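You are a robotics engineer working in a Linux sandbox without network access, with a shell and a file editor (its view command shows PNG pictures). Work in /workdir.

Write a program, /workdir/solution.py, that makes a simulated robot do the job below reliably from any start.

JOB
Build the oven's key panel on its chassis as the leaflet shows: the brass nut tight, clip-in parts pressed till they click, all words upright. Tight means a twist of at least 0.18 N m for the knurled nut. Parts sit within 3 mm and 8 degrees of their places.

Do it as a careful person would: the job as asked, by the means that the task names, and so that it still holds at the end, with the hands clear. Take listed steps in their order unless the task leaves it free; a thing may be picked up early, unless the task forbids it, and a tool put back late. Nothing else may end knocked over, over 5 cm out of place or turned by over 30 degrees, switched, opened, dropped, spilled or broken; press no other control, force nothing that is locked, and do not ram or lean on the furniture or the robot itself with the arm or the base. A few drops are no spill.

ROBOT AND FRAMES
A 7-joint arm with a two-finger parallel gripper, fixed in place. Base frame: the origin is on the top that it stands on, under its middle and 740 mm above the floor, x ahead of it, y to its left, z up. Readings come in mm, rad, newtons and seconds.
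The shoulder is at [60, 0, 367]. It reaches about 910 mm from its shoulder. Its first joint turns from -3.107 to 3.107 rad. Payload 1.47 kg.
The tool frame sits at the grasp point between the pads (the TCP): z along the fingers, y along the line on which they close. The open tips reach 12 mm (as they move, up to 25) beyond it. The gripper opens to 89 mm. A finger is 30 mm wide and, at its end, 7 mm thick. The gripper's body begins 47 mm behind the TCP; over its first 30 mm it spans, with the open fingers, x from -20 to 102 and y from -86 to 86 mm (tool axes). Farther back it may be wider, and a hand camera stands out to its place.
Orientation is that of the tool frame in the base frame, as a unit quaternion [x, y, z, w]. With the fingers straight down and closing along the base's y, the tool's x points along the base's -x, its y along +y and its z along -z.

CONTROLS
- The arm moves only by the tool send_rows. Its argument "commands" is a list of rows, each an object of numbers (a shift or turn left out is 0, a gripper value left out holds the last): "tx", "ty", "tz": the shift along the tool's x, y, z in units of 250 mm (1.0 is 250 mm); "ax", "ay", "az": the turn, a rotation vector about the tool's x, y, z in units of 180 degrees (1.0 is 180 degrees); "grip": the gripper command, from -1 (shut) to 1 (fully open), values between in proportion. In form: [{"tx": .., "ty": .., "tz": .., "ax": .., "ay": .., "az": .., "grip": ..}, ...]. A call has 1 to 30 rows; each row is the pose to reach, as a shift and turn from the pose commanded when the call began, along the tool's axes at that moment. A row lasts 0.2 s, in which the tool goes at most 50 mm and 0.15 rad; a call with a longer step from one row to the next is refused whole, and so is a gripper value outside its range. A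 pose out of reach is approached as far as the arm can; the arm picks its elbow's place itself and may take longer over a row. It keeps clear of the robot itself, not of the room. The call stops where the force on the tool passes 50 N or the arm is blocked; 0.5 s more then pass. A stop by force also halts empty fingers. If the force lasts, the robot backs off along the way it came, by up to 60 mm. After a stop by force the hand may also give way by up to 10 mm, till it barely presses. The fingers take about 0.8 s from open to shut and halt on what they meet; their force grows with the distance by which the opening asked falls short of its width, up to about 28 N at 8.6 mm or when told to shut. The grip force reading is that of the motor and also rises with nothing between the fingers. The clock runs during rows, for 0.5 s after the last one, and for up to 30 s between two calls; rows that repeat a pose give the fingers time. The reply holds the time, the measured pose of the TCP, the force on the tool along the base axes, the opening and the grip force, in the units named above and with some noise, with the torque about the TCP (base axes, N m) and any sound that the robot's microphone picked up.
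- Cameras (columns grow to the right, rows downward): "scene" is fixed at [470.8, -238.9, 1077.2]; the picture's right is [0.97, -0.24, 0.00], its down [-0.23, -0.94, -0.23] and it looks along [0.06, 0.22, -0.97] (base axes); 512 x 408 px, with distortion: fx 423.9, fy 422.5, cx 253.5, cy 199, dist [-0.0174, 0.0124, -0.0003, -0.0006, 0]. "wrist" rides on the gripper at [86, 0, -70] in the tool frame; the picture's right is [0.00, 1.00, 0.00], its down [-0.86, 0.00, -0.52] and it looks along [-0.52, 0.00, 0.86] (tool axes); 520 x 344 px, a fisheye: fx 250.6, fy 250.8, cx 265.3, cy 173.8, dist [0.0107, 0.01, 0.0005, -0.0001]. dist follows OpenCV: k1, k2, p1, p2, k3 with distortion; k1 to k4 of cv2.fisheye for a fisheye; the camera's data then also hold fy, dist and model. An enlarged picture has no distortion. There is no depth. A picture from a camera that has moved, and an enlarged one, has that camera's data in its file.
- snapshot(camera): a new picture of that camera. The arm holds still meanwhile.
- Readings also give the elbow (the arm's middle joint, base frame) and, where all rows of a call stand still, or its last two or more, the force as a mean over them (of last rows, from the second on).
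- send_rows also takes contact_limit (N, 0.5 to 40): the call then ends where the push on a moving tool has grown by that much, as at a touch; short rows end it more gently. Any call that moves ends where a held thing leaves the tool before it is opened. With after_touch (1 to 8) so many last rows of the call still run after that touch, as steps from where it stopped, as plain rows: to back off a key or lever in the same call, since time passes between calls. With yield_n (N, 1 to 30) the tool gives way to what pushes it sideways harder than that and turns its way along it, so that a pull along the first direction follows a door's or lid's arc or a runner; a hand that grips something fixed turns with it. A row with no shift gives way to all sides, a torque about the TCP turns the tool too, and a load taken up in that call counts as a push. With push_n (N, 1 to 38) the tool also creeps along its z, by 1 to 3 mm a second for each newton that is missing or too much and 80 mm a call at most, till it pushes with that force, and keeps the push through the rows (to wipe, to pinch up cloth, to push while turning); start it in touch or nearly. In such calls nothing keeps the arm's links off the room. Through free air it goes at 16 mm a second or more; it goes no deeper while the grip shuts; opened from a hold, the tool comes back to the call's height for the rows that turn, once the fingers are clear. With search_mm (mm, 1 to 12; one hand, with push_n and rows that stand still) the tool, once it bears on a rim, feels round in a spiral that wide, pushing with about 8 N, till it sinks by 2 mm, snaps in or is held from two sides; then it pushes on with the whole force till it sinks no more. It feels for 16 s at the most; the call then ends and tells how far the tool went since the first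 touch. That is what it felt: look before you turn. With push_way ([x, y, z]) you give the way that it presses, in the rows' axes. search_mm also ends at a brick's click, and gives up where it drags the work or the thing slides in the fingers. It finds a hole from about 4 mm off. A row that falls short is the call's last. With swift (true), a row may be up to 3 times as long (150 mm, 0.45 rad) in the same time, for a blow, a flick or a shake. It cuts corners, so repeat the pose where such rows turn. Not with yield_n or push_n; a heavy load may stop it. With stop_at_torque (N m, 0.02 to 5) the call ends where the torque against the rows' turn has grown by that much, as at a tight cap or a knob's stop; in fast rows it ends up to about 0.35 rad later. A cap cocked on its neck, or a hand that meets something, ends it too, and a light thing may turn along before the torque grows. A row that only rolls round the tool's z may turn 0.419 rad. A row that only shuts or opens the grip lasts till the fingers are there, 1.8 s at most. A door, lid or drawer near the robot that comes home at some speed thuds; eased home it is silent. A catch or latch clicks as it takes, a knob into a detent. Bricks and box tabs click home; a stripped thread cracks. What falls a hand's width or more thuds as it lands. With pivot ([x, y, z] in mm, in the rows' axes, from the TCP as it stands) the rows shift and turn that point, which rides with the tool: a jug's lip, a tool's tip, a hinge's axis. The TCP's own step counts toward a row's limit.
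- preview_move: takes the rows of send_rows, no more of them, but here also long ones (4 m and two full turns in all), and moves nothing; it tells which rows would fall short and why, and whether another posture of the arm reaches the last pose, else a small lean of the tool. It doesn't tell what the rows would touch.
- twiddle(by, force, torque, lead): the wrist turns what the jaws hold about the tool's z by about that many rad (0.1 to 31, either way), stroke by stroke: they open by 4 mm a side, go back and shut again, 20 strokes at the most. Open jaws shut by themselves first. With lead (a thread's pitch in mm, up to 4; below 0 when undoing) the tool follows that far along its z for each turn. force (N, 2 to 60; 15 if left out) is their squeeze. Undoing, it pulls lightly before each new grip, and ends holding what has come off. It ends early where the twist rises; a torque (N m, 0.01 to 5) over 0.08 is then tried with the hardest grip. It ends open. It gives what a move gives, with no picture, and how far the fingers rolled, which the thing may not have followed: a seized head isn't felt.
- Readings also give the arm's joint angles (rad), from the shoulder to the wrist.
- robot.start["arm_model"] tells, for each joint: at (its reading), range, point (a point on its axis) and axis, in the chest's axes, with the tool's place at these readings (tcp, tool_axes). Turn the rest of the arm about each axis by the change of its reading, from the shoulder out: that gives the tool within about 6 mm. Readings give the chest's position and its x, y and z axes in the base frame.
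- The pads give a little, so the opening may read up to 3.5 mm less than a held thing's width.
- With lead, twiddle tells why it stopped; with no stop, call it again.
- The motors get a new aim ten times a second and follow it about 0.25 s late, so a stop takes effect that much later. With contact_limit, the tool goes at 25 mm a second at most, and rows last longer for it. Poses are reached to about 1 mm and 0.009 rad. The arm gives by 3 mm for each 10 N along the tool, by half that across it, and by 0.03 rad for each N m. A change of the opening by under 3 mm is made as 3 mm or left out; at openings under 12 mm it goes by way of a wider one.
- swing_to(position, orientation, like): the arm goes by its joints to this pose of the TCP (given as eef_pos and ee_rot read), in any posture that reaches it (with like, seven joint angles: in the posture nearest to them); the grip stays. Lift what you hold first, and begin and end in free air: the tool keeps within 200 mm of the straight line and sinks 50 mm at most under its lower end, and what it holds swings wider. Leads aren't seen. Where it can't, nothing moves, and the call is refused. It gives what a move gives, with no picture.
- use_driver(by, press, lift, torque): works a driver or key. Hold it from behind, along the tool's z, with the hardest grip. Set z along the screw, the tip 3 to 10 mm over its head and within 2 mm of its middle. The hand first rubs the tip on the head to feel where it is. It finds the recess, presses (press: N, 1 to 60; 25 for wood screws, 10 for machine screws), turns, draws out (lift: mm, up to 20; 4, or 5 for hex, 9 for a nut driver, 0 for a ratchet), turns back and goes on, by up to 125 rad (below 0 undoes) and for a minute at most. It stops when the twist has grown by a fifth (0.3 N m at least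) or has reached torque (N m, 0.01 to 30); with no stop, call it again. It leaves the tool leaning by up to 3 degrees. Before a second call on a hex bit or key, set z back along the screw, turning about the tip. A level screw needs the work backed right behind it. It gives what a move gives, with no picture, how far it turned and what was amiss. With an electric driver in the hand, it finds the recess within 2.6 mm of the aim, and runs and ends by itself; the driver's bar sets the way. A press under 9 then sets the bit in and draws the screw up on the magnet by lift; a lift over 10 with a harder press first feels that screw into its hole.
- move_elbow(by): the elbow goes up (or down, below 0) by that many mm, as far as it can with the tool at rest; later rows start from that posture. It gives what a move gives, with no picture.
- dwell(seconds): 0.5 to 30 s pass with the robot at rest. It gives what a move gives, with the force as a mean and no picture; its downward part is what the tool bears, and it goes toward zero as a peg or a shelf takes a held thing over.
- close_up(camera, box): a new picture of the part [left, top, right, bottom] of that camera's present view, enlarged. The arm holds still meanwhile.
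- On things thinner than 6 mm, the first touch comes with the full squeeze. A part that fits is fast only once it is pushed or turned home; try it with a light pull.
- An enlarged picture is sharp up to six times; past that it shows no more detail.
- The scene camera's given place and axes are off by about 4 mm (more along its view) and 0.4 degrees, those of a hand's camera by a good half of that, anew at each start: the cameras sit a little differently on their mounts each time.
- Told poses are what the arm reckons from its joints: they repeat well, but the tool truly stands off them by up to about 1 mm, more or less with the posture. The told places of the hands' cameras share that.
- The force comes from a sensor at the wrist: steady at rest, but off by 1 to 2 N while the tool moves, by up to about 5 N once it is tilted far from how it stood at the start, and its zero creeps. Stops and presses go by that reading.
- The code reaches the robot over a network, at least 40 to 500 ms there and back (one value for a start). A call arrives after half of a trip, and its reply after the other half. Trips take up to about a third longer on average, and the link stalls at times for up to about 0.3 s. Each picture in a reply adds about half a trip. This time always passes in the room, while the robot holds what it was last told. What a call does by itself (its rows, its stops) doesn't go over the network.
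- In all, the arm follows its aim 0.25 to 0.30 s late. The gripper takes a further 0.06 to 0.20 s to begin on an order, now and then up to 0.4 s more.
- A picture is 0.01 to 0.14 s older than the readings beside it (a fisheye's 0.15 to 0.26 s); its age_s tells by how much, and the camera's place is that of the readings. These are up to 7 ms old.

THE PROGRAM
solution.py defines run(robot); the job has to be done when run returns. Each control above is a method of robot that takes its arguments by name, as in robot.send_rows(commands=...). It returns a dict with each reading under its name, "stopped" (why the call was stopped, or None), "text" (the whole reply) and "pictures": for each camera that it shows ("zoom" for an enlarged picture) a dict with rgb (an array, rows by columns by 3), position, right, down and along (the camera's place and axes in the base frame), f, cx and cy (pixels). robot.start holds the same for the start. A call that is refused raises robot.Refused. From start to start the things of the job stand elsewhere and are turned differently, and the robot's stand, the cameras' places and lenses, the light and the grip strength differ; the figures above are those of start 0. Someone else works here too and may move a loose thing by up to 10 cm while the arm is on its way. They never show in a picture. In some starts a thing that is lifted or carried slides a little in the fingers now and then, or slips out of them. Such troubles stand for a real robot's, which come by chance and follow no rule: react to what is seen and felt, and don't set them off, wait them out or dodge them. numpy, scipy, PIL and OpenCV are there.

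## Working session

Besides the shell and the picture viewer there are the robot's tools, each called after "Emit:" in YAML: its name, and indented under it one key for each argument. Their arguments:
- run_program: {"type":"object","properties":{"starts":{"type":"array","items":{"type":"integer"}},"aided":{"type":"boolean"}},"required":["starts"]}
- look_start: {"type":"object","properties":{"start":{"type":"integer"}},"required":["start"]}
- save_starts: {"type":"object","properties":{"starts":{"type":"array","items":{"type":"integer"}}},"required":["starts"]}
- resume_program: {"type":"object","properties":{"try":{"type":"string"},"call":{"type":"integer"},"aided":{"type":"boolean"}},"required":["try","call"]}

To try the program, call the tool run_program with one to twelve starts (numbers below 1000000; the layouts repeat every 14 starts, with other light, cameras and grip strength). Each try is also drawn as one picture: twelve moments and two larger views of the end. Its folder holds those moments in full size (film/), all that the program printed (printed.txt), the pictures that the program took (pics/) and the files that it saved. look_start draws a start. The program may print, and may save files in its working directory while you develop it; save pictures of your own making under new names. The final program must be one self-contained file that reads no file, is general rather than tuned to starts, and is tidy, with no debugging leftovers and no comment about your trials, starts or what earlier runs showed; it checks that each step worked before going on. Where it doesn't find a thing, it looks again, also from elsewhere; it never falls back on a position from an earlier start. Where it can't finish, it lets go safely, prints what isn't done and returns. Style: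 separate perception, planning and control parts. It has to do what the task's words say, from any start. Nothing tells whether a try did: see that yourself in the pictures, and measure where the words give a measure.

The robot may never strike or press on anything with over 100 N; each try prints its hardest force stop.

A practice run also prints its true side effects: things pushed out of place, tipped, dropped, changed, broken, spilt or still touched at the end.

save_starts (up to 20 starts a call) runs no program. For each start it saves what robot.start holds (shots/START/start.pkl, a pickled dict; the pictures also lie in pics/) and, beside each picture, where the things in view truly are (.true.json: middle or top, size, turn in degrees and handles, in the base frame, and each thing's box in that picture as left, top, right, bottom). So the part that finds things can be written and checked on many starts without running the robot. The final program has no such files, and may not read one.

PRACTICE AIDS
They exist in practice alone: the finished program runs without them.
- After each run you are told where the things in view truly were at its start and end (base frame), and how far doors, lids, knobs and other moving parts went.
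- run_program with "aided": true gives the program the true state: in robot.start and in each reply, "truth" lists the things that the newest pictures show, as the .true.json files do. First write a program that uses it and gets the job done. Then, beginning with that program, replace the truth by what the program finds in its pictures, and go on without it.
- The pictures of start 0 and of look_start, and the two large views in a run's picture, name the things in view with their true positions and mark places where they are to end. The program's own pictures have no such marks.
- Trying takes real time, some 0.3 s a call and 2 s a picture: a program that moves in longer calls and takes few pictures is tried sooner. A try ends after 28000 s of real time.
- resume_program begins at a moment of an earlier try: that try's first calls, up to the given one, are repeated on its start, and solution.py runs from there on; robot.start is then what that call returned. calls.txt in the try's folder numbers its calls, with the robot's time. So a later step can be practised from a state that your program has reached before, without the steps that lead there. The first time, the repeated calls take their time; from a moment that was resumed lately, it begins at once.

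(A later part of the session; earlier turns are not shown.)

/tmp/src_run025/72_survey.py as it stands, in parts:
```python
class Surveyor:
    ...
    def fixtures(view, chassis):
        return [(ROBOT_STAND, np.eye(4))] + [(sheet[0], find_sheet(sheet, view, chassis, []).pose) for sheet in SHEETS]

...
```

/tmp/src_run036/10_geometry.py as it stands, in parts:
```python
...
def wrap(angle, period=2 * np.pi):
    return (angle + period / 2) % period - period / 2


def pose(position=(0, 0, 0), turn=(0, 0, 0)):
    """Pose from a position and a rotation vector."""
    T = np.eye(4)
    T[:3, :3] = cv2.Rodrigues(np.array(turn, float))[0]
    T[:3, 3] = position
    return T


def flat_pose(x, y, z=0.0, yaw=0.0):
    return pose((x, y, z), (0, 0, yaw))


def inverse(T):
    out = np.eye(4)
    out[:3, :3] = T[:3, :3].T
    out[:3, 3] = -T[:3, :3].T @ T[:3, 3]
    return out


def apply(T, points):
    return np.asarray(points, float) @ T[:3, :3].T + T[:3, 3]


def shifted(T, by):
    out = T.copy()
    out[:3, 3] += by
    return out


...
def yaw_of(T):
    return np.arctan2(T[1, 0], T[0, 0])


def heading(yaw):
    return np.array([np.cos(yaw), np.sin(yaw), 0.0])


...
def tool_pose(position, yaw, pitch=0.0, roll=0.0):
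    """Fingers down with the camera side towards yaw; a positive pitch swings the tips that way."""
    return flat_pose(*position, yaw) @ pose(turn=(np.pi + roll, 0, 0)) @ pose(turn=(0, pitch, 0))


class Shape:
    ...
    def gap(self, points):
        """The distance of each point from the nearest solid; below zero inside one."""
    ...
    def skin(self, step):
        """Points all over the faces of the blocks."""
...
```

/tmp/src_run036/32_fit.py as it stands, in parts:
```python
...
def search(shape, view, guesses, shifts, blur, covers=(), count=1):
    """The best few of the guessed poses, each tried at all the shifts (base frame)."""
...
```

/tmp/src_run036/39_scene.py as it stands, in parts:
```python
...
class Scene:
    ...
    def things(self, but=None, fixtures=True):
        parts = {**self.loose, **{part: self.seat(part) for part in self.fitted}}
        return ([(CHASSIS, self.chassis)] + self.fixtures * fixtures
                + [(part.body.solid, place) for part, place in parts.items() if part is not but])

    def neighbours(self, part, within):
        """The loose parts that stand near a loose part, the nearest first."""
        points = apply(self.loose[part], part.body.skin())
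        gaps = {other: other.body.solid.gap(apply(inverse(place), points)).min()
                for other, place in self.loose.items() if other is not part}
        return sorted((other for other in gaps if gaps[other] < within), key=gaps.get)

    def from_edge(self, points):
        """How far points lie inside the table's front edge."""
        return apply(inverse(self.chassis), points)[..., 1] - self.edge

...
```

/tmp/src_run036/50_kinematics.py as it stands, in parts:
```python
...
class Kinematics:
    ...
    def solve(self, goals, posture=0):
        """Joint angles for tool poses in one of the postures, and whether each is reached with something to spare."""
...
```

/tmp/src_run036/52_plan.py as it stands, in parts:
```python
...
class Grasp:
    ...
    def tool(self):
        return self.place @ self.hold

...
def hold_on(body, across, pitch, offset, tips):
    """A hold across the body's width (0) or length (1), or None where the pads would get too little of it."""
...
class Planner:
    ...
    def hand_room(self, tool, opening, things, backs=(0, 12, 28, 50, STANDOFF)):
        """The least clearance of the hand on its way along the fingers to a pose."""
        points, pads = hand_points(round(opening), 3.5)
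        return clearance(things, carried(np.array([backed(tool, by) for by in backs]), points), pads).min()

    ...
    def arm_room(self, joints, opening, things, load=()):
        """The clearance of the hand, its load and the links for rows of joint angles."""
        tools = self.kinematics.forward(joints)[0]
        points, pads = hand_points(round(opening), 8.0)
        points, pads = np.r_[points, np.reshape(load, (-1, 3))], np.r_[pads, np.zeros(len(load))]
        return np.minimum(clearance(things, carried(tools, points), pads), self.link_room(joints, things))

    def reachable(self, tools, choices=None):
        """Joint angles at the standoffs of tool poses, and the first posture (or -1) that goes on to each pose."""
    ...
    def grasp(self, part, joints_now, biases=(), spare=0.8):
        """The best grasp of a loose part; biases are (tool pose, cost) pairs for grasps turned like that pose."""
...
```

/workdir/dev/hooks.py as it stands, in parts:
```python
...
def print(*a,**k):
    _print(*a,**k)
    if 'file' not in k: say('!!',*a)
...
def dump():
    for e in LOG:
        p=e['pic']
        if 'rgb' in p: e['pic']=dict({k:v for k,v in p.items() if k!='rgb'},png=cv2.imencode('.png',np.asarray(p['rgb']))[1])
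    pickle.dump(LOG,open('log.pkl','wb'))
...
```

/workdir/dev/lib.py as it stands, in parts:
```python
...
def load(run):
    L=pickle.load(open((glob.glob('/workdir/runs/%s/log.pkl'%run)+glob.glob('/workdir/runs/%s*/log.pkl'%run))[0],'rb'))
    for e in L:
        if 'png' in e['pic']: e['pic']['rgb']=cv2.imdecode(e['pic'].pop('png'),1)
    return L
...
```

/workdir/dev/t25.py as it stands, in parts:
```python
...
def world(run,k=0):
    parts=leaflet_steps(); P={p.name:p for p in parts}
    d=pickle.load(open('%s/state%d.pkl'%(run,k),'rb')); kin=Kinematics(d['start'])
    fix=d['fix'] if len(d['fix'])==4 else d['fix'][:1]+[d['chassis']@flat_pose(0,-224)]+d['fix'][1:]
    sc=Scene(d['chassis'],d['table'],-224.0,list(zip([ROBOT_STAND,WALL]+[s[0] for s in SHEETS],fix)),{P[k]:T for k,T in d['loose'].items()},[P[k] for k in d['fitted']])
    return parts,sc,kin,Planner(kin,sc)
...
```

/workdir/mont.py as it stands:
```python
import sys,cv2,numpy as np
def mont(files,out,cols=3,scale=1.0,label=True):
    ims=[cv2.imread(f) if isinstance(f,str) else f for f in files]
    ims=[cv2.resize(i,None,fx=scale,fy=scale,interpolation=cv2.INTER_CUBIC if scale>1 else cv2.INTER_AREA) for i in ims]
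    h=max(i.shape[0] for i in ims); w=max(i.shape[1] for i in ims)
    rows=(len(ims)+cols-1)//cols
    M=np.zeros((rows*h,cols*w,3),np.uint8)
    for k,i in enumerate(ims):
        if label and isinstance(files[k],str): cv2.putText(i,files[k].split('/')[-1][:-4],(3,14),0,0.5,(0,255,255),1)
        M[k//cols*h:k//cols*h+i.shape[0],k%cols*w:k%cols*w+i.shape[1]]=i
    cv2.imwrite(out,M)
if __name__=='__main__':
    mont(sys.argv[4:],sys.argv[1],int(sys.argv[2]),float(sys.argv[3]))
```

View /workdir/v/a.png

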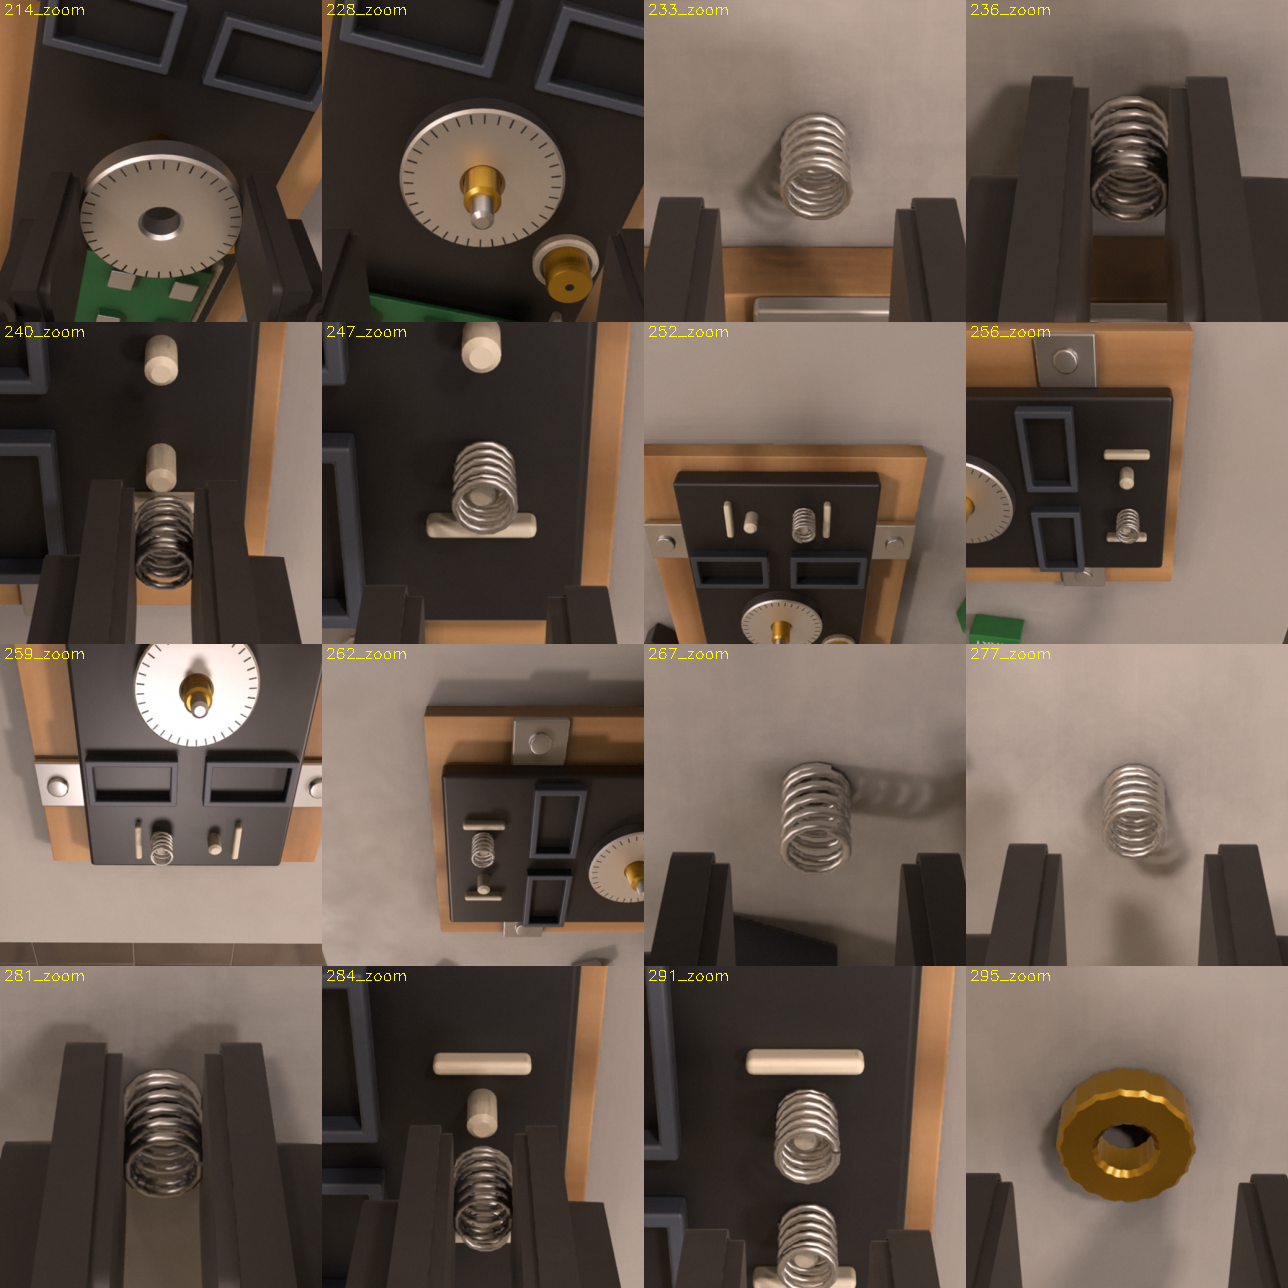

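```bash
cd /workdir && cat dev/t25.py; echo ------; cat dev/t48.py; echo -----; cat dev/ed.py; cat mk.sh; ls dev; ls shots | head -30
```

```text
exec(open('/workdir/dev/lib.py').read())
import time
def world(run,k=0):
    parts=leaflet_steps(); P={p.name:p for p in parts}
    d=pickle.load(open('%s/state%d.pkl'%(run,k),'rb')); kin=Kinematics(d['start'])
    fix=d['fix'] if len(d['fix'])==4 else d['fix'][:1]+[d['chassis']@flat_pose(0,-224)]+d['fix'][1:]
    sc=Scene(d['chassis'],d['table'],-224.0,list(zip([ROBOT_STAND,WALL]+[s[0] for s in SHEETS],fix)),{P[k]:T for k,T in d['loose'].items()},[P[k] for k in d['fitted']])
    return parts,sc,kin,Planner(kin,sc)
def do_carry(pl,part,g,goal,msg):
    t=time.time(); start=shifted(g.place,15*UP); j=pl.kinematics.follow((start@g.hold)[None],g.joints[None])[0][0]
    path=pl.carry(part,g,j,start,goal)
    if path is None:
        msg.append('second'); start=backed(start@g.hold,75)@inverse(g.hold); j=pl.kinematics.follow((start@g.hold)[None],g.joints[None])[0][0]
        path=pl.carry(part,g,j,start,goal)
    if path is None: msg.append('NO PATH %.1fs'%(time.time()-t)); return pl.reachable([goal@g.hold])[0][0]
    A=pl.kinematics.trace(path,j)
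    msg.append('%d rows %.0fmm top %.0f q2 %.1f q4 %.1f %.1fs'%(len(path),np.linalg.norm(np.diff(path[:,:2,3],axis=0),axis=1).sum(),(path@inverse(g.hold))[:,2,3].max(),A[-1,2],A[-1,4],time.time()-t))
    return A[-1]
def job(pl,part,j,msg):
    sc=pl.scene
    for _ in range(5):
        t=time.time(); g=pl.grasp(part,j)
        if g is None: msg.append('NO GRASP'); return j
        msg.append('| %s c%.1f p%.0f %.1fs'%('D' if g.direct else 'I',g.cost,np.degrees(np.arcsin(g.tool[2,0])),time.time()-t)); sc.loose.pop(part)
        if g.direct: return do_carry(pl,part,g,shifted(sc.seat(part),(part.body.entry+9)*UP),msg)
        t=time.time(); st=shifted(g.place,15*UP); spot=pl.rest_spot(part,g,pl.kinematics.follow((st@g.hold)[None],g.joints[None])[0][0],st,[])
        if spot is None: msg.append('NO SPOT'); return j
        msg.append('spot %.1fs p%.0f'%(time.time()-t,np.degrees(np.arcsin((g.landing[0]@g.hold)[2,0]))))
        j=do_carry(pl,part,g,shifted(spot@g.landing[0],30*UP),msg); sc.loose[part]=spot@g.landing[1]
    msg.append('LOOP'); return j
if __name__=='__main__':
  for run in sorted(glob.glob('/workdir/runs/'+sys.argv[1])):
    parts,sc,kin,pl=world(run); j=kin.solve(tool_pose((500,0,250),0))[0][0]; print(run[-7:])
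    for part in parts:
        if part not in sc.loose: continue
        msg=[]; at=sc.loose[part][:2,3].round(); j=job(pl,part,j,msg); sc.loose.pop(part,None); sc.fitted.append(part)
        s=' '.join(msg)
        if len(sys.argv)>2 or 'NO' in s or 'LOOP' in s or 'second' in s: print('  ',part.name,at,s,flush=True)
------
import sys
A=sys.argv[1:]; sys.argv=sys.argv[:1]; __name__='x'
exec(open('/workdir/dev/t25.py').read())
RUNS=sorted(glob.glob('/workdir/runs/025_*'))
LEFT=('beeper','board','spring','frame','cover','OPEN')
def layout(seed):
    rng=np.random.default_rng(seed); parts,sc,kin,pl=world(RUNS[seed%len(RUNS)]); flip=seed%5==4
    C=flat_pose(rng.choice([450,500,550]),rng.choice([-13,37,87,137] if flip else [13,63,113,13,63,113,-87,-187]),24,np.pi*flip); M=C@inverse(levelled(sc.chassis))
    sc.chassis=C; sc.fixtures=sc.fixtures[:1]+[(s,M@T) for s,T in sc.fixtures[1:]]; sc.loose={}
    if flip: sc.fixtures[3]=(sc.fixtures[3][0],C@flat_pose(272,273,-24)@SHEET_LEAN)
    for p in sorted(parts,key=lambda p:-p.body.size[0]*p.body.size[1]):
        for k in range(5000):
            side=(-1 if any(n in p.name for n in LEFT) else 1)*(1 if rng.random()<0.8 else -1)
            x=side*(75+315*rng.random()**1.1); y=rng.uniform(-205,230)
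            T=flat_pose(*apply(C,(x,y,0))[:2],0,rng.uniform(-np.pi,np.pi)); pts=apply(T,p.body.skin())
            if np.hypot(T[0,3]-60,T[1,3])>836 or sc.from_edge(pts).min()<8 or (pts[:,0].min()<119 and -160<T[1,3]<250): continue
            if CHASSIS.gap(apply(inverse(C),pts)).min()<0.5 or min(s.gap(apply(inverse(U),pts)).min() for s,U in sc.fixtures[1:])<30: continue
            if any(o.body.solid.gap(apply(inverse(U),pts)).min()<20 for o,U in sc.loose.items()): continue
            sc.loose[p]=T; break
    return parts,sc,kin,pl
def describe(sc,p,T):
    pts=apply(T,p.body.skin())
    return '%s at %s r %.0f yaw %.0f (to radial %.0f) chassis %.0f sheets %.0f stand %.0f'%(p.name,T[:2,3].round(),np.hypot(T[0,3]-60,T[1,3]),np.degrees(yaw_of(T)),np.degrees(wrap(yaw_of(T)-np.arctan2(T[1,3],T[0,3]-60),np.pi)),CHASSIS.gap(apply(inverse(sc.chassis),pts)).min(),min(s.gap(apply(inverse(U),pts)).min() for s,U in sc.fixtures[1:]),ROBOT_STAND.gap(pts).min())
if A:
  for seed in eval(A[0]):
    parts,sc,kin,pl=layout(seed); j=kin.solve(tool_pose((500,0,250),0))[0][0]; out=[]
    for part in parts:
        T=sc.loose[part]; t=time.time(); g=pl.grasp(part,j); t=time.time()-t
        if g is None:
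            keep=dict(sc.loose); how='FAIL'
            for o in sc.neighbours(part,35): del sc.loose[o]
            for spare in (0.8,0.15,-0.5):
                if pl.grasp(part,j,(),spare): how='room %.2f'%spare; break
            sc.loose=keep; out.append('%s %s %.0fs'%(how,describe(sc,part,T),t))
        elif len(A)>1:
            msg=[]; job(pl,part,j,msg); s=' '.join(msg)
            if 'NO' in s or 'LOOP' in s: out.append(describe(sc,part,T)+s)
        sc.loose.pop(part,None); sc.fitted.append(part)
    print(seed,'flip' if sc.chassis[0,0]<0 else '',sc.chassis[:2,3],*['\n     '+o for o in out],flush=True)
-----
def sub(f,a,b,n=1):
    f=f if '/' in f else [x for x in __import__('glob').glob('/workdir/src/%s*'%f)][0]
    s=open(f).read(); assert a in s,(f,a); open(f,'w').write(s.replace(a,b,n))
def between(f,a,b,new):
    f=f if '/' in f else [x for x in __import__('glob').glob('/workdir/src/%s*'%f)][0]
    s=open(f).read(); i=s.index(a); j=s.index(b,i) if b else len(s); open(f,'w').write(s[:i]+new+s[j:])
#!/bin/bash
# mk.sh            -> clean solution.py
# mk.sh hooks      -> with tracing
# mk.sh EXPERIMENT -> with tracing and dev/EXPERIMENT.py (defines experiment(robot))
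cd /workdir
if [ -z "$1" ]; then cat src/*.py > solution.py
elif [ "$1" = hooks ]; then cat src/*.py dev/hooks.py > solution.py
else cat src/*.py dev/hooks.py dev/$1.py > solution.py; fi
python3 -m py_compile solution.py
38_old.py
base.py
ch.pkl
cmp.py
e1.py
e10.py
e11.py
e12.py
e13.py
e14.py
e15.py
e16.py
e2.py
e3.py
e4.py
e5.py
e6.py
e7.py
e8.py
e9.py
ed.py
faces.pkl
hooks.py
hunts.pkl
hunts_a.pkl
lib.py
m_ch.py
m_p.py
mkhunts.py
rect.py
resume.py
scenes.pkl
sounds.py
src_014
src_018
sum.sh
t1.py
t10.py
t11.py
t12.py
t13.py
t14.py
t15.py
t16.py
t17.py
t18.py
t19.py
t2.py
t20.py
t21.py
t22.py
t23.py
t24.py
t25.py
t26.py
t27.py
t28.py
t29.py
t3.py
t30.py
t31.py
t32.py
t33.py
t34.py
t35.py
t36.py
t37.py
t38.py
t39.py
t4.py
t40.py
t41.py
t42.py
t43.py
t44.py
t45.py
t46.py
t47.py
t48.py
t49.py
t5.py
t50.py
t51.py
t52.py
t53.py
t54.py
t55.py
t56.py
t57.py
t58.py
t59.py
t6.py
t60.py
t61.py
t62.py
t63.py
t64.py
t65.py
t66.py
t67.py
t68.py
t69.py
t7.py
t70.py
t71.py
t72.py
t8.py
t9.py
0
1
107
108
11
115
12
13
2
24
3
38
4
5
52
6
66
7
8
80
9
94
```

```bash
cd /workdir && cat src/10_geometry.py | sed -n 1,110p; grep -h "not where it was seen" -c runs/03[357]_start*/printed.txt | tr '\n' ' '
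```

```text
# =============================================================================
# Geometry
# =============================================================================

UP = np.array([0.0, 0.0, 1.0])


def unit(v):
    v = np.asarray(v, float)
    return v / np.maximum(np.linalg.norm(v, axis=-1, keepdims=True), 1e-12)


def wrap(angle, period=2 * np.pi):
    return (angle + period / 2) % period - period / 2


def pose(position=(0, 0, 0), turn=(0, 0, 0)):
    """Pose from a position and a rotation vector."""
    T = np.eye(4)
    T[:3, :3] = cv2.Rodrigues(np.array(turn, float))[0]
    T[:3, 3] = position
    return T


def flat_pose(x, y, z=0.0, yaw=0.0):
    return pose((x, y, z), (0, 0, yaw))


def inverse(T):
    out = np.eye(4)
    out[:3, :3] = T[:3, :3].T
    out[:3, 3] = -T[:3, :3].T @ T[:3, 3]
    return out


def apply(T, points):
    return np.asarray(points, float) @ T[:3, :3].T + T[:3, 3]


def shifted(T, by):
    out = T.copy()
    out[:3, 3] += by
    return out


def turn_of(T):
    return Rotation.from_matrix(T[:3, :3]).as_rotvec()


def yaw_of(T):
    return np.arctan2(T[1, 0], T[0, 0])


def heading(yaw):
    return np.array([np.cos(yaw), np.sin(yaw), 0.0])


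def turn_between(a, b):
    """The least turn that takes one direction to another."""
    axis = np.cross(a, b)
    sine = np.linalg.norm(axis)
    return pose(turn=unit(axis if sine > 1e-9 else (1, 0, 0)) * np.arctan2(sine, np.dot(a, b)))


def angle_between(A, B):
    return np.linalg.norm(turn_of(inverse(A) @ B))


def stands(place):
    """Whether a part at this pose stands upright on the table."""
    return place[2, 2] > 0.999 and place[2, 3] < 0.5


def box_corners(low, high):
    return np.array(list(itertools.product(*zip(low, high))))


def tool_pose(position, yaw, pitch=0.0, roll=0.0):
    """Fingers down with the camera side towards yaw; a positive pitch swings the tips that way."""
    return flat_pose(*position, yaw) @ pose(turn=(np.pi + roll, 0, 0)) @ pose(turn=(0, pitch, 0))


class Shape:
    """A thing as the camera sees it: short pieces of its edges, round walls, and solids that hide them."""

    def __init__(self):
        self.pieces, self.walls, self.blocks, self.posts = [], [], [], []

    def edge(self, a, b, face1, face2, bevel=0.0, weight=1.0, tone=0, step=4.0):
        """A straight convex edge between two faces; tone is +1 for a light thing on a dark ground."""
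        a, b = np.array(a, float), np.array(b, float)
        length = np.linalg.norm(b - a)
        count = max(1, int(round(length / step)))
        for share in (np.arange(count) + 0.5) / count:
            middle = (a + b) / 2 + (b - a) * (share - 0.5) * (1 - min(2.0 / length, 0.4))
            self.pieces.append(np.r_[middle, (b - a) / length, face1, face2, 0.4 * length / count, bevel, weight, tone])
        return self

    def rim(self, size, z, up, at=(0, 0), inward=False, **look):
        """The four edges of a rectangle at height z; up is +1 on a top face, -1 on a bottom face."""
        half, centre = np.array(size) / 2, np.r_[at, z]
        for axis, side in itertools.product((0, 1), (-1, 1)):
            out, along = np.eye(3)[axis] * side, np.eye(3)[1 - axis] * half[1 - axis]
            middle = centre + out * half[axis]
            self.edge(middle - along, middle + along, UP * up, -out if inward else out, **look)
        return self

    def block(self, size, z0, z1, at=(0, 0)):
        half = np.array(size) / 2
0 0 0 1 1 0 1 1 1 1 0 0 1 0 0 0 0 1 0 1 0 0 0 0 1 1 0 0 0 0 0 0 0 0 1 2 
```

```bash
cd /workdir && ls runs/*/state0.pkl | sed 's/runs.//; s/.state0.pkl//' | tr '\n' ' '; cat dev/lib.py; cat dev/hooks.py | head -80
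```

```text
013_start14 014_start15 014_start16 014_start18 014_start20 014_start26 014_start27 017_start28 017_start29 017_start31 017_start33 017_start35 017_start36 018_start42 018_start43 018_start44 018_start45 018_start46 018_start47 018_start48 018_start49 018_start50 018_start51 018_start53 018_start54 019_start43 019_start47 019_start49 019_start50 021_start42 021_start44 021_start45 021_start46 021_start48 021_start51 021_start53 021_start54 022_start43 022_start45 022_start46 022_start47 022_start49 022_start50 022_start53 022_start55 023_start56 023_start57 023_start58 023_start59 023_start60 023_start61 023_start62 023_start63 023_start64 023_start65 023_start67 023_start68 024_start69 024_start70 024_start71 024_start72 024_start73 024_start74 024_start75 024_start76 024_start77 024_start78 024_start79 024_start81 025_start75 025_start82 025_start83 025_start84 025_start85 025_start86 025_start87 025_start88 025_start89 025_start90 025_start91 025_start92 028_start24 028_start38 029_start1 029_start13 029_start3 029_start4 029_start52 029_start9 030_start1 030_start14 030_start24 030_start25 030_start3 032_start1 032_start24 032_start25 032_start38 033_start100 033_start101 033_start102 033_start103 033_start104 033_start108 033_start93 033_start95 033_start96 033_start97 033_start98 033_start99 import glob,pickle,sys
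for f in sorted(glob.glob('/workdir/src/*.py')): exec(compile(open(f).read(),f,'exec'))
np.set_printoptions(precision=2,suppress=True,linewidth=170)
sys.path.insert(0,'/workdir')
from mont import mont
def load(run):
    L=pickle.load(open((glob.glob('/workdir/runs/%s/log.pkl'%run)+glob.glob('/workdir/runs/%s*/log.pkl'%run))[0],'rb'))
    for e in L:
        if 'png' in e['pic']: e['pic']['rgb']=cv2.imdecode(e['pic'].pop('png'),1)
    return L
def draw(view,edges,in_cam,scale=1,trust=None,im=None):
    if im is None: im=cv2.resize(view.rgb[:,:,::-1].astype('u1'),None,fx=scale,fy=scale,interpolation=cv2.INTER_CUBIC)
    m,s,n=view.edge_pixels(edges,in_cam)
    for k,(a,b) in enumerate(zip(m-s*.6,m+s*.6)):
        if np.abs(a).max()>5000: continue
        c=(0,255,0) if edges.outline[k] else (255,255,0)
        if trust is not None and trust[k]<0.3: c=(0,0,255)
        cv2.line(im,tuple(int(x) for x in ((a+.5)*scale-.5)*16),tuple(int(x) for x in ((b+.5)*scale-.5)*16),c,1,cv2.LINE_AA,4)
    return im
def bundle(views,build,x0,sig,incam,rounds=((14,8),(10,4),(6,2),(4,1.2),(3,1.0),(3,1.0)),hide=None):
    """x: dict of params. build(x)->Shape; incam(x,i)->pose of shape in camera i"""
    keys=list(x0); v0=np.array([x0[k] for k in keys],float); v=v0.copy(); sg=np.array([sig.get(k,sig.get('*')) for k in keys])
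    D=lambda v: dict(zip(keys,v))
    for reach,spread in rounds:
        x=D(v); sh=build(x); ms=[]
        for i,vw in enumerate(views):
            T=incam(x,i); e=sh.seen_from(inverse(T)[:3,3],cull=False); keep=(e.weight>0)&vw.shows(vw.pixels(apply(T,e.points)))
            if hide is not None: keep&=~hide(i,apply(T,e.points))
            ms.append((Matches(vw,e.pick(keep),T,reach),keep))
        def miss(x,sh,only=None):
            out=[]
            for i,(m,keep) in enumerate(ms):
                T=incam(x,i)
                out.append(m.misses(T,None if sh is None else sh.seen_from(inverse(T)[:3,3],cull=False).points[keep]))
            return np.concatenate(out)
        r0=miss(x,None); J=np.zeros((len(r0),len(v)))
        for j,k in enumerate(keys):
            d=v.copy(); d[j]+=1e-3; x1=D(d)
            J[:,j]=(miss(x1,build(x1) if not k.startswith('_') else None)-r0)/1e-3
        dv=np.zeros(len(v)); off=np.concatenate([m.offset for m,_ in ms]); st=np.concatenate([m.strength for m,_ in ms]); wt=np.concatenate([m.edges.weight for m,_ in ms])
        for it in range(8):
            gap=off-(r0+J@dv)[:,None]; clear=st**2/(st**2+.15**2); close=1/(1+(gap/spread)**2)**2
            b=np.argmax(np.sqrt(st)*clear*close,1)[:,None]; tk=lambda a:np.take_along_axis(a,b,1)[:,0]
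            w=tk(clear*close)*wt/0.5**2
            H=J.T@(J*w[:,None])+np.diag(1/sg**2); dv=np.linalg.solve(H,J.T@(w*(tk(off)-r0))-(v-v0)/sg**2)
        v=v+dv; g=tk(off)-r0-J@dv
        print('reach',reach,'rms %.2f'%np.sqrt((w*g**2).sum()/w.sum()),'inl %.2f'%((w*.25).sum()/wt.sum()))
    return D(v),dict(zip(keys,np.sqrt(np.diag(np.linalg.inv(H)))))

# ---- dev hooks ----
import pickle,time,sys,functools
np.set_printoptions(precision=2,suppress=True,linewidth=200)
_tr=open('trace.txt','w')
def say(*a): print(*a,file=_tr,flush=True)
_print=print
def print(*a,**k):
    _print(*a,**k)
    if 'file' not in k: say('!!',*a)
LOG=[]; VERB=[True]; NCALL=[0]; START=[None]; CUR={}
_SKIP=('time','eef_pos','ee_rot','wrist_force','ft_torque','opening','grasp_force','joint angles','elbow','chest position','chest axes',"joints allow a turn about the tool's z of",'mean force','truth')
def _where():
    f=sys._getframe(2); names=[]; part=None
    while f:
        n=f.f_code.co_name
        if n not in('call','_logged','move','look','w','advance','searches','<module>','run','build','fit','_run','<genexpr>','leg') and f.f_globals is globals():
            names.append(n)
            if part is None and isinstance(f.f_locals.get('part'),Part) and n not in('<listcomp>',): part=f.f_locals['part']
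        f=f.f_back
    return '/'.join(names[:2][::-1]),part
_call=Arm.call
def _logged(self,control,**a):
    NCALL[0]+=1; tag,part=_where()
    try: r=_call(self,control,**a)
    except Setback as e:
        say('%3d REFUSED %s %s'%(NCALL[0],tag,e)); raise
    if r.get('pictures'):
        p=list(r['pictures'].values())[0]
        LOG.append(dict(n=NCALL[0],pic=p,tool=self.tool,o=self.opening,truth=r.get('truth'),corr=self.correction.copy(),tag=tag+' '+(part.name if part else '')))
        if 'scene' in CUR and CUR['scene']: s=CUR['scene']; LOG[-1].update(chassis=s.chassis,loose={p.name:T for p,T in s.loose.items()},fitted=[p.name for p in s.fitted],table=s.table,edge=s.edge,fix=[T for _,T in s.fixtures])
        say('%3d %s #%d %s'%(NCALL[0],control,len(LOG)-1,LOG[-1]['tag']))
    elif 'eef_pos' in r:
        extra=[l[:200] for l in r['text'].split('\n') if l.split(':')[0] not in _SKIP and 'changed by as much as was asked' not in l]
        say('%3d %-9s %s t=%.1f p=%s F=%s T=%s o=%.1f g=%.0f %s%s'%(NCALL[0],control,tag,r['time'],r['eef_pos'],r['wrist_force'],r['ft_torque'],r['opening'],r['grasp_force'],'STOP ' if r['stopped'] else '',extra or ''))
    return r
Arm.call=_logged
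def after(owner,name,note):
    f=getattr(owner,name) if owner else globals()[name]
    @functools.wraps(f)
    def w(*a,**k):
        r=f(*a,**k); note(r,*a); return r
    setattr(owner,name,w) if owner else globals().__setitem__(name,w)
def before(owner,name,note):
    f=getattr(owner,name)
    @functools.wraps(f)
    def w(*a,**k):
        note(*a); return f(*a,**k)
    setattr(owner,name,w)
def _caller(): 
    f=sys._getframe(3)
    return f.f_code.co_name,f.f_locals
after(None,'sight_standing',lambda r,kin,view,guess,*a: say('  sight',kin[0].name,'' if r.part is kin[0] else 'IS '+r.part.name,'q %.2f'%r.quality,r.legible,r.pose[:2,3]-guess[:2,3],'%.1f'%np.degrees(wrap(yaw_of(r.pose)-yaw_of(guess))),'at',r.pose[:3,3]))
after(None,'has_slid',lambda r,*a: r and say('  SLID'))
def _refined(r,shape,views,guess,*a):
    name,loc=_caller()
    if name=='line_up': say('  base %.2f %.2f'%(r.score,r.seen),(r.pose@inverse(guess)@loc['seat']-loc['seat'])[:3,3])
    if name in('confirm','is_home'): say('  done %.2f %.2f'%(r.score,r.seen),(r.pose-guess)[:3,3],np.degrees(turn_of(inverse(guess)@r.pose)))
after(None,'refine',_refined)
before(Fitter,'close_on',lambda f,part,g: say('grasp',part.name,'direct',g.direct,'cost %.1f'%g.cost,'open',g.opening,g.joints))
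def _pressed(r,arm,force=None):
    f=CUR.get('fitter')
    if f and f.grasp and 'part' in CUR: say('  >> %s'%('press %d'%force if np.ndim(force)==0 else 'touch'),(arm.tool@inverse(f.grasp.hold))[:3,3]-f.scene.seat(CUR['part'])[:3,3],arm.force,arm.heard)
after(Arm,'press',_pressed); after(Arm,'feel',_pressed)
def _fit(f,part):
    CUR.update(fitter=f,part=part); s=f.scene; k=len(s.fitted)
    pickle.dump(dict(chassis=s.chassis,table=s.table,fix=[T for _,T in s.fixtures],loose={p.name:T for p,T in s.loose.items()},fitted=[p.name for p in s.fitted],corr=f.arm.correction,start=START[0],n=NCALL[0]),open('state%d.pkl'%k,'wb')); say('== state',k,part.name,'call',NCALL[0])
before(Fitter,'fit',_fit)
def _bench(r,sv): CUR['scene']=sv.scene; say('corr',sv.arm.correction[:3,3],np.degrees(turn_of(sv.arm.correction)),'chassis',sv.scene.chassis[:3,3],np.degrees(turn_of(sv.scene.chassis)))
after(Surveyor,'find_bench',_bench)
after(Surveyor,'survey',lambda r,sv,*a: say('survey: missing',[p.name for p in sv.parts if p not in sv.scene.loose and p not in sv.scene.fitted]))
after(Surveyor,'look_for',lambda r,sv,part,*a: say('look_for',part.name,sv.scene.loose[part][:3,3],'up',sv.scene.loose[part][2,:3],r))
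def _hunted(r,part,views,point,reach,scene):
    LOG[-1].update(hunt=dict(part=part.name,n=len(views),point=point,reach=reach,pose=r.pose,q=r.quality))
    say('  hunt',part.name,len(views),'at',point,'q %.2f'%r.quality,r.legible,'centre',apply(r.pose,part.body.centre),'up',r.pose[2,:3])
after(None,'find_fallen',_hunted)
after(Planner,'carry',lambda r,pl,part,g,j,s,goal,*a: _caller()[0] in('rest_spot','far_spot') or say('  carry',None if r is None else (len(r),'%.0f mm'%np.linalg.norm(np.diff(r[:,:2,3],axis=0),axis=1).sum(),'top %.0f'%(r@inverse(g.hold))[:,2,3].max()),j))
def dump():
    for e in LOG:
        p=e['pic']
```

```bash
cd /workdir && cat > dev/t73.py <<'EOF'
# random moves of one part by 50-100 mm; writes the awkward cases, and which of them have no grasp
import sys
A=sys.argv[1:]; sys.argv=sys.argv[:1]; __name__='x'
exec(open('/workdir/dev/t25.py').read())
RUNS=sorted(glob.glob('/workdir/runs/033_*'))+['/workdir/runs/025_start91','/workdir/runs/025_start92']
def case(run,k,T):
    parts,sc,kin,pl=world(run)
    for p in parts[:k]: sc.loose.pop(p,None); sc.fitted.append(p)
    sc.loose[parts[k]]=T
    return parts,sc,kin,pl
if A and A[0]=='make':
    rng=np.random.default_rng(0); cases=[]; total=0
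    for run in RUNS:
        parts,sc,kin,pl=world(run)
        for k,p in enumerate(parts):
            if p not in sc.loose: continue
            T0=sc.loose.pop(p); n=0
            for _ in range(200):
                T=shifted(T0@flat_pose(0,0,0,rng.uniform(-.26,.26)),rng.uniform(50,100)*heading(rng.uniform(0,7)))
                pts=apply(T,p.body.skin())
                if sc.from_edge(pts).min()<5 or min(s.gap(apply(inverse(U),pts)).min() for s,U in sc.things())<5: continue
                n+=1; total+=1
                if T[0,3]<175 or np.hypot(T[0,3]-60,T[1,3])>800 or min(s.gap(apply(inverse(U),pts)).min() for s,U in sc.fixtures[1:])<50: cases.append((run,k,T))
                if n==10: break
            sc.fitted.append(p)
    print(total,len(cases)); pickle.dump((total,cases),open('/workdir/dev/moves.pkl','wb'))
elif A:
    total,cases=pickle.load(open('/workdir/dev/moves.pkl','rb'))
    for i in eval(A[0]):
        if i>=len(cases): break
        run,k,T=cases[i]; parts,sc,kin,pl=case(run,k,T); p=parts[k]; j=kin.solve(tool_pose((500,0,250),0))[0][0]; t=time.time()
        g=pl.grasp(p,j); how='ok'
        if g is None:
            how='FAIL'
            for o in sc.neighbours(p,35): del sc.loose[o]
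            for spare in (0.8,-0.5):
                g=pl.grasp(p,j,(),spare)
                if g: how='room%.1f'%spare; break
        pts=apply(T,p.body.skin())
        print(i,how,run[-3:],p.name,T[:2,3].round(),'r %.0f yaw %.0f sheets %.0f'%(np.hypot(T[0,3]-60,T[1,3]),np.degrees(wrap(yaw_of(T),np.pi)),min(s.gap(apply(inverse(U),pts)).min() for s,U in sc.fixtures[1:])),'' if g is None else 'cost %.0f pitch %.0f'%(g.cost,np.degrees(np.arcsin(g.tool[2,0]))),'%.0fs'%(time.time()-t),flush=True)
EOF
export OMP_NUM_THREADS=1; time python3 dev/t73.py make
(python3 dev/t73.py 'range(0,2000,2)' > /tmp/m0.txt 2>&1 &) ; timeout 500 python3 dev/t73.py 'range(1,2000,2)' > /tmp/m1.txt 2>&1; sleep 10; cat /tmp/m0.txt /tmp/m1.txt | wc -l; cat /tmp/m0.txt /tmp/m1.txt | sort -n | grep -v " ok "
```

```text
2659 480
421
22 FAIL 100 STOP key [955.  -7.] r 895 yaw -78 sheets 234  6s
23 FAIL 100 STOP key [943. -22.] r 884 yaw -68 sheets 247  6s
24 FAIL 100 STOP key [943.  34.] r 884 yaw -64 sheets 190  6s
25 FAIL 100 STOP key [940. -82.] r 884 yaw -86 sheets 307  6s
26 FAIL 100 STOP key [950. -51.] r 892 yaw -88 sheets 276  6s
28 FAIL 100 STOP key [920. -53.] r 862 yaw -77 sheets 274  6s
38 FAIL 101 switch board [ 94. 181.] r 184 yaw 35 sheets 182  7s
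55 FAIL 101 display cover [ 93. 184.] r 187 yaw -78 sheets 178  13s
71 FAIL 102 switch board [ 89. 228.] r 230 yaw 61 sheets 167  7s
76 room-0.5 102 switch board [114. 221.] r 227 yaw 63 sheets 143 cost 34 pitch -20 8s
112 FAIL 103 display board [115. 203.] r 210 yaw -30 sheets 104  9s
114 FAIL 103 display board [129. 209.] r 220 yaw -36 sheets 90  9s
116 FAIL 103 display board [117. 207.] r 215 yaw -24 sheets 100  9s
134 FAIL 103 timer knob [ 915. -101.] r 861 yaw -5 sheets 217  17s
138 FAIL 103 timer knob [ 928. -122.] r 876 yaw 10 sheets 240  17s
166 FAIL 104 orange cap [866. 314.] r 865 yaw -88 sheets 70  5s
169 FAIL 104 orange cap [880. 324.] r 881 yaw 79 sheets 58  5s
170 FAIL 104 orange cap [894. 319.] r 893 yaw 88 sheets 62  5s
171 FAIL 104 orange cap [881. 361.] r 897 yaw -82 sheets 20  5s
183 FAIL 108 switch board [928. 229.] r 897 yaw 71 sheets 279  4s
184 FAIL 108 switch board [912. 263.] r 892 yaw 61 sheets 304  4s
186 FAIL 108 switch board [894. 260.] r 873 yaw 89 sheets 301  4s
188 FAIL 108 switch board [889. 188.] r 850 yaw 78 sheets 231  4s
189 FAIL 108 switch board [872. 273.] r 856 yaw 86 sheets 313  4s
190 FAIL 108 switch board [894. 203.] r 858 yaw 70 sheets 243  4s
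191 FAIL 108 switch board [900. 175.] r 858 yaw 72 sheets 220  4s
196 FAIL 108 display cover [965. 108.] r 911 yaw -76 sheets 176  6s
198 FAIL 108 display cover [969.  80.] r 913 yaw -81 sheets 156  6s
200 FAIL 108 display cover [938.  93.] r 883 yaw -69 sheets 150  6s
201 FAIL 108 display cover [950.  45.] r 891 yaw -84 sheets 116  6s
208 room0.8 108 purple cap [168. 171.] r 203 yaw -2 sheets 302 cost 12 pitch -20 2s
212 FAIL 108 START key [104. 166.] r 171 yaw -7 sheets 295  20s
243 FAIL t93 purple cap [844. 328.] r 850 yaw 4 sheets 33  5s
246 FAIL t93 purple cap [783. 388.] r 820 yaw -15 sheets 6  2s
247 FAIL t93 purple cap [841. 325.] r 845 yaw -20 sheets 40  5s
261 FAIL t95 scale ring [ 894. -247.] r 870 yaw -10 sheets 219  5s
263 FAIL t95 scale ring [ 909. -155.] r 863 yaw -4 sheets 128  5s
275 FAIL t95 knurled nut [ 858. -311.] r 856 yaw 6 sheets 292  4s
276 FAIL t95 knurled nut [ 889. -260.] r 869 yaw -7 sheets 242  4s
277 FAIL t95 knurled nut [ 846. -331.] r 853 yaw 5 sheets 310  4s
299 FAIL t96 beeper [127. -41.] r 79 yaw 5 sheets 438  12s
302 FAIL t96 scale ring [929. 114.] r 877 yaw -3 sheets 194  5s
305 FAIL t96 scale ring [944. 137.] r 894 yaw 11 sheets 169  5s
308 FAIL t96 scale ring [953.  94.] r 898 yaw -12 sheets 212  5s
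309 FAIL t96 scale ring [937. 133.] r 887 yaw 8 sheets 173  5s
338 FAIL t97 knurled nut [901. 193.] r 863 yaw 13 sheets 22  4s
340 FAIL t97 knurled nut [937. 187.] r 896 yaw -4 sheets 32  4s
341 FAIL t97 knurled nut [898. 199.] r 861 yaw -7 sheets 15  4s
347 FAIL t97 white cap [934.  79.] r 878 yaw -39 sheets 139  5s
348 FAIL t97 white cap [921.  87.] r 865 yaw -35 sheets 131  5s
349 FAIL t97 white cap [940.  73.] r 883 yaw -35 sheets 146  5s
354 FAIL t97 purple cap [904.  68.] r 847 yaw 70 sheets 147  4s
385 FAIL t98 STOP key [908. -20.] r 848 yaw 63 sheets 118  6s
445 FAIL t92 scale ring [931. -20.] r 872 yaw -10 sheets 290  5s
473 FAIL t92 white cap [900. 136.] r 851 yaw -19 sheets 161  5s
real	0m9.027s
user	0m8.849s
sys	0m0.085s
```

```bash
cd /workdir && sleep 45; cat /tmp/m0.txt /tmp/m1.txt | sort -n | awk '$2!="ok"' | grep -E "r [0-9]{2} |r [1-3][0-9]{2} "; cat /tmp/m0.txt /tmp/m1.txt | wc -l; grep -h "^look_for" runs/0[23]*/trace.txt | awk '{print}' | python3 -c "
import sys,re,numpy as np
R=[]
for l in sys.stdin:
    m=re.search(r'\[\s*([-\d.]+)\s+([-\d.]+)',l); x,y=float(m[1]),float(m[2]); R.append((np.hypot(x-60,y),x,y,l.split('[')[0]))
R.sort(); print(len(R)); [print(r) for r in R[:8]+R[-8:]]"; sed -n 95,125p runs/037_start117/calls.txt
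```

```text
38 FAIL 101 switch board [ 94. 181.] r 184 yaw 35 sheets 182  7s
55 FAIL 101 display cover [ 93. 184.] r 187 yaw -78 sheets 178  13s
71 FAIL 102 switch board [ 89. 228.] r 230 yaw 61 sheets 167  7s
76 room-0.5 102 switch board [114. 221.] r 227 yaw 63 sheets 143 cost 34 pitch -20 8s
112 FAIL 103 display board [115. 203.] r 210 yaw -30 sheets 104  9s
114 FAIL 103 display board [129. 209.] r 220 yaw -36 sheets 90  9s
116 FAIL 103 display board [117. 207.] r 215 yaw -24 sheets 100  9s
208 room0.8 108 purple cap [168. 171.] r 203 yaw -2 sheets 302 cost 12 pitch -20 2s
212 FAIL 108 START key [104. 166.] r 171 yaw -7 sheets 295  20s
299 FAIL t96 beeper [127. -41.] r 79 yaw 5 sheets 438  12s
480
374
(np.float64(95.41430186298068), 150.91, 28.97, 'look_for beeper ')
(np.float64(95.62786675441423), 151.15, 28.92, 'look_for beeper ')
(np.float64(104.06190128956898), 156.67, 38.52, 'look_for OPEN key ')
(np.float64(104.13442130246847), 156.76, 38.49, 'look_for OPEN key ')
(np.float64(110.0494275314506), 166.98, -25.81, 'look_for display board ')
(np.float64(123.12466568482532), 182.47, 12.68, 'look_for right spring ')
(np.float64(123.1771411423402), 182.6, 11.91, 'look_for right spring ')
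(np.float64(123.46555835535673), 173.2, 49.29, 'look_for right spring ')
(np.float64(815.1949809094754), 867.63, 110.8, 'look_for scale ring ')
(np.float64(815.1976995183438), 867.63, 110.82, 'look_for scale ring ')
(np.float64(815.7762443832254), 875.28, -28.45, 'look_for STOP key ')
(np.float64(816.1260070601843), 875.65, -27.87, 'look_for STOP key ')
(np.float64(820.1823227185525), 879.55, 32.2, 'look_for white cap ')
(np.float64(821.064597945862), 880.44, 32.02, 'look_for white cap ')
(np.float64(834.1692203024515), 891.85, 62.16, 'look_for display cover ')
(np.float64(834.3085991406298), 891.95, 62.69, 'look_for display cover ')
95 191.5 s send_rows
96 193.1 s send_rows
97 194.7 s send_rows
98 196.0 s send_rows
99 198.1 s send_rows
100 199.2 s send_rows
101 200.9 s send_rows
102 201.1 s close_up
103 202.2 s send_rows
104 206.4 s swing_to
105 208.0 s swing_to
106 209.6 s send_rows
107 209.7 s close_up
108 211.5 s send_rows
109 212.8 s send_rows
110 214.2 s swing_to
111 215.7 s swing_to
112 216.9 s dwell
113 217.0 s close_up
114 223.3 s swing_to
115 224.4 s dwell
116 224.6 s close_up
117 226.7 s swing_to
118 228.0 s swing_to
119 229.1 s dwell
120 229.3 s close_up
121 235.2 s swing_to
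122 236.7 s swing_to
123 237.9 s dwell
124 238.0 s close_up
125 240.8 s swing_to
```

```bash
cd /workdir && cat > dev/t74.py <<'EOF'
import sys
B=sys.argv[1:]; sys.argv=sys.argv[:1]
exec(open('/workdir/dev/t73.py').read())
total,cases=pickle.load(open('/workdir/dev/moves.pkl','rb'))
cs=[cases[i] for i in (38,55,71,112,114,116,212,299)]+[(cases[112][0],2,flat_pose(110,166,0,np.radians(a))) for a in (-45,-30,-15)]
for run,k,T in cs:
    parts,sc,kin,pl=case(run,k,T); p=parts[k]; body=p.body; things=sc.things(p); res=[]
    print(p.name,T[:2,3].round(),np.degrees(yaw_of(T)).round())
    for across,pitch,offset,twist,turn in itertools.product((0,) if body.round else (0,1),(-30,-20,0,15,25,35,45,53,58,63),range(-40,41,4),(0,) if body.round else (0,15,-15,30,-30,45,-45),np.arange(0,6.28,np.pi/12) if body.round else (0,np.pi)):
        width=body.size[1-across]; h=hold_on(body,across,np.radians(pitch),offset,2.0)
        if h is None or width>85: continue
        c=offset*heading(across*np.pi/2); h=pose(c)@flat_pose(0,0,0,np.radians(twist))@pose(-c)@h
        s,co=abs(np.sin(np.radians(twist))),np.cos(np.radians(twist)); span=min((width+30*s)/co,width*co+body.size[across]*s)
        if span>85: continue
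        tool=T@flat_pose(0,0,0,turn)@h; op=min(span+4,89)
        if pl.hand_room(tool,op,things,(0,))<0.3: continue
        r=pl.hand_room(tool,op,things)
        if r<0.3: continue
        (j,),(po,)=pl.reachable([tool])
        ar=pl.arm_room(j[None],op,things)[0] if po>=0 else -99
        res.append((across,pitch,offset,twist,round(np.degrees(yaw_of(tool))),round(r,1),po,round(ar,1)))
    good=[r for r in res if r[-1]>0.5]
    print('   free',len(res),'good',len(good)); [print('     ',*r) for r in (sorted(good,key=lambda r:abs(r[3])+abs(r[2])*.5+abs(r[1])*.2)[:6] or sorted(res,key=lambda r:-r[-1])[:6])]
EOF
export OMP_NUM_THREADS=1; time python3 dev/t74.py
```

```text
switch board [ 94. 181.] 35.0
   free 11 good 11
      0 63 -20 0 -145 1.2 3 12.0
      0 63 -24 0 -145 2.3 3 12.0
      0 58 -28 0 -145 2.4 3 12.0
      0 63 -16 -15 -160 0.9 3 12.0
      0 58 -20 -15 -160 0.6 3 12.0
      0 58 -24 -15 -160 2.9 3 12.0
display cover [ 93. 184.] 102.0
   free 89 good 85
      0 63 -12 0 -78 3.0 3 12.0
      0 58 -16 0 -78 1.9 3 12.0
      0 63 -16 0 -78 5.1 3 12.0
      1 63 -16 0 -168 0.8 3 12.0
      0 58 -20 0 -78 2.2 3 12.0
      0 63 -20 0 -78 5.1 3 12.0
switch board [ 89. 228.] 61.0
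   free 70 good 22
      0 -20 24 0 61 1.2 0 12.0
      0 -20 28 0 61 4.7 0 12.0
      0 -20 12 15 76 2.3 0 12.0
      0 -20 16 15 76 4.3 0 12.0
      0 -20 20 15 76 7.3 0 12.0
      0 -20 24 15 76 7.3 0 12.0
display board [115. 203.] -30.0
   free 35 good 15
      0 63 -24 0 150 1.1 3 12.0
      0 63 -28 0 150 3.8 3 12.0
      0 63 -4 15 165 1.9 3 5.1
      0 63 -8 15 165 3.0 3 7.2
      0 58 -12 15 165 1.7 3 12.0
      0 63 -12 15 165 4.1 3 9.3
display board [129. 209.] -36.0
   free 49 good 22
      0 63 -20 0 144 1.8 3 12.0
      0 63 -24 0 144 4.4 3 12.0
      0 58 -28 0 144 2.1 3 12.0
      0 63 -28 0 144 4.9 3 12.0
      0 63 0 15 159 1.4 3 12.0
      0 58 -4 15 159 1.7 3 12.0
display board [117. 207.] -24.0
   free 25 good 9
      0 63 -12 0 156 1.3 3 12.0
      0 63 -16 0 156 4.7 3 12.0
      0 58 -20 0 156 2.1 3 12.0
      0 63 -20 0 156 4.9 3 12.0
      0 58 -24 0 156 2.2 3 12.0
      0 63 -24 0 156 4.9 3 12.0
START key [104. 166.] -7.0
   free 15 good 15
      0 63 -8 0 173 1.2 3 12.0
      0 58 -12 0 173 0.5 3 12.0
      0 63 -12 0 173 4.9 3 12.0
      0 58 -16 0 173 2.2 3 12.0
      0 63 -16 0 173 4.9 3 12.0
      0 58 -20 0 173 3.9 3 12.0
beeper [127. -41.] 5.0
   free 2 good 2
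      0 63 -8 0 -175 1.0 3 12.0
      0 63 -8 0 -160 0.8 3 12.0
display board [110. 166.] -45.0
   free 14 good 7
      0 58 -20 45 180 0.6 3 12.0
      0 53 -24 45 180 1.8 3 12.0
      0 63 -20 45 -180 2.4 3 10.1
      0 58 -24 45 180 3.4 3 12.0
      0 63 -24 45 -180 5.2 3 12.0
      0 58 -28 45 180 6.2 3 12.0
display board [110. 166.] -30.0
   free 29 good 28
      0 63 -8 15 165 0.8 3 12.0
      0 63 -12 15 165 3.0 3 12.0
      0 58 -16 15 165 1.5 3 12.0
      0 63 -16 15 165 2.0 3 12.0
      0 58 -20 15 165 1.6 3 12.0
      0 63 -20 15 165 3.9 3 12.0
display board [110. 166.] -15.0
   free 35 good 34
      0 63 -8 0 165 1.5 3 12.0
      0 63 -12 0 165 5.1 3 12.0
      0 58 -16 0 165 1.9 3 12.0
      0 63 -16 0 165 5.1 3 12.0
      0 58 -20 0 165 2.7 3 12.0
      0 63 -20 0 165 5.1 3 12.0
real	0m43.923s
user	0m43.833s
sys	0m0.024s
```

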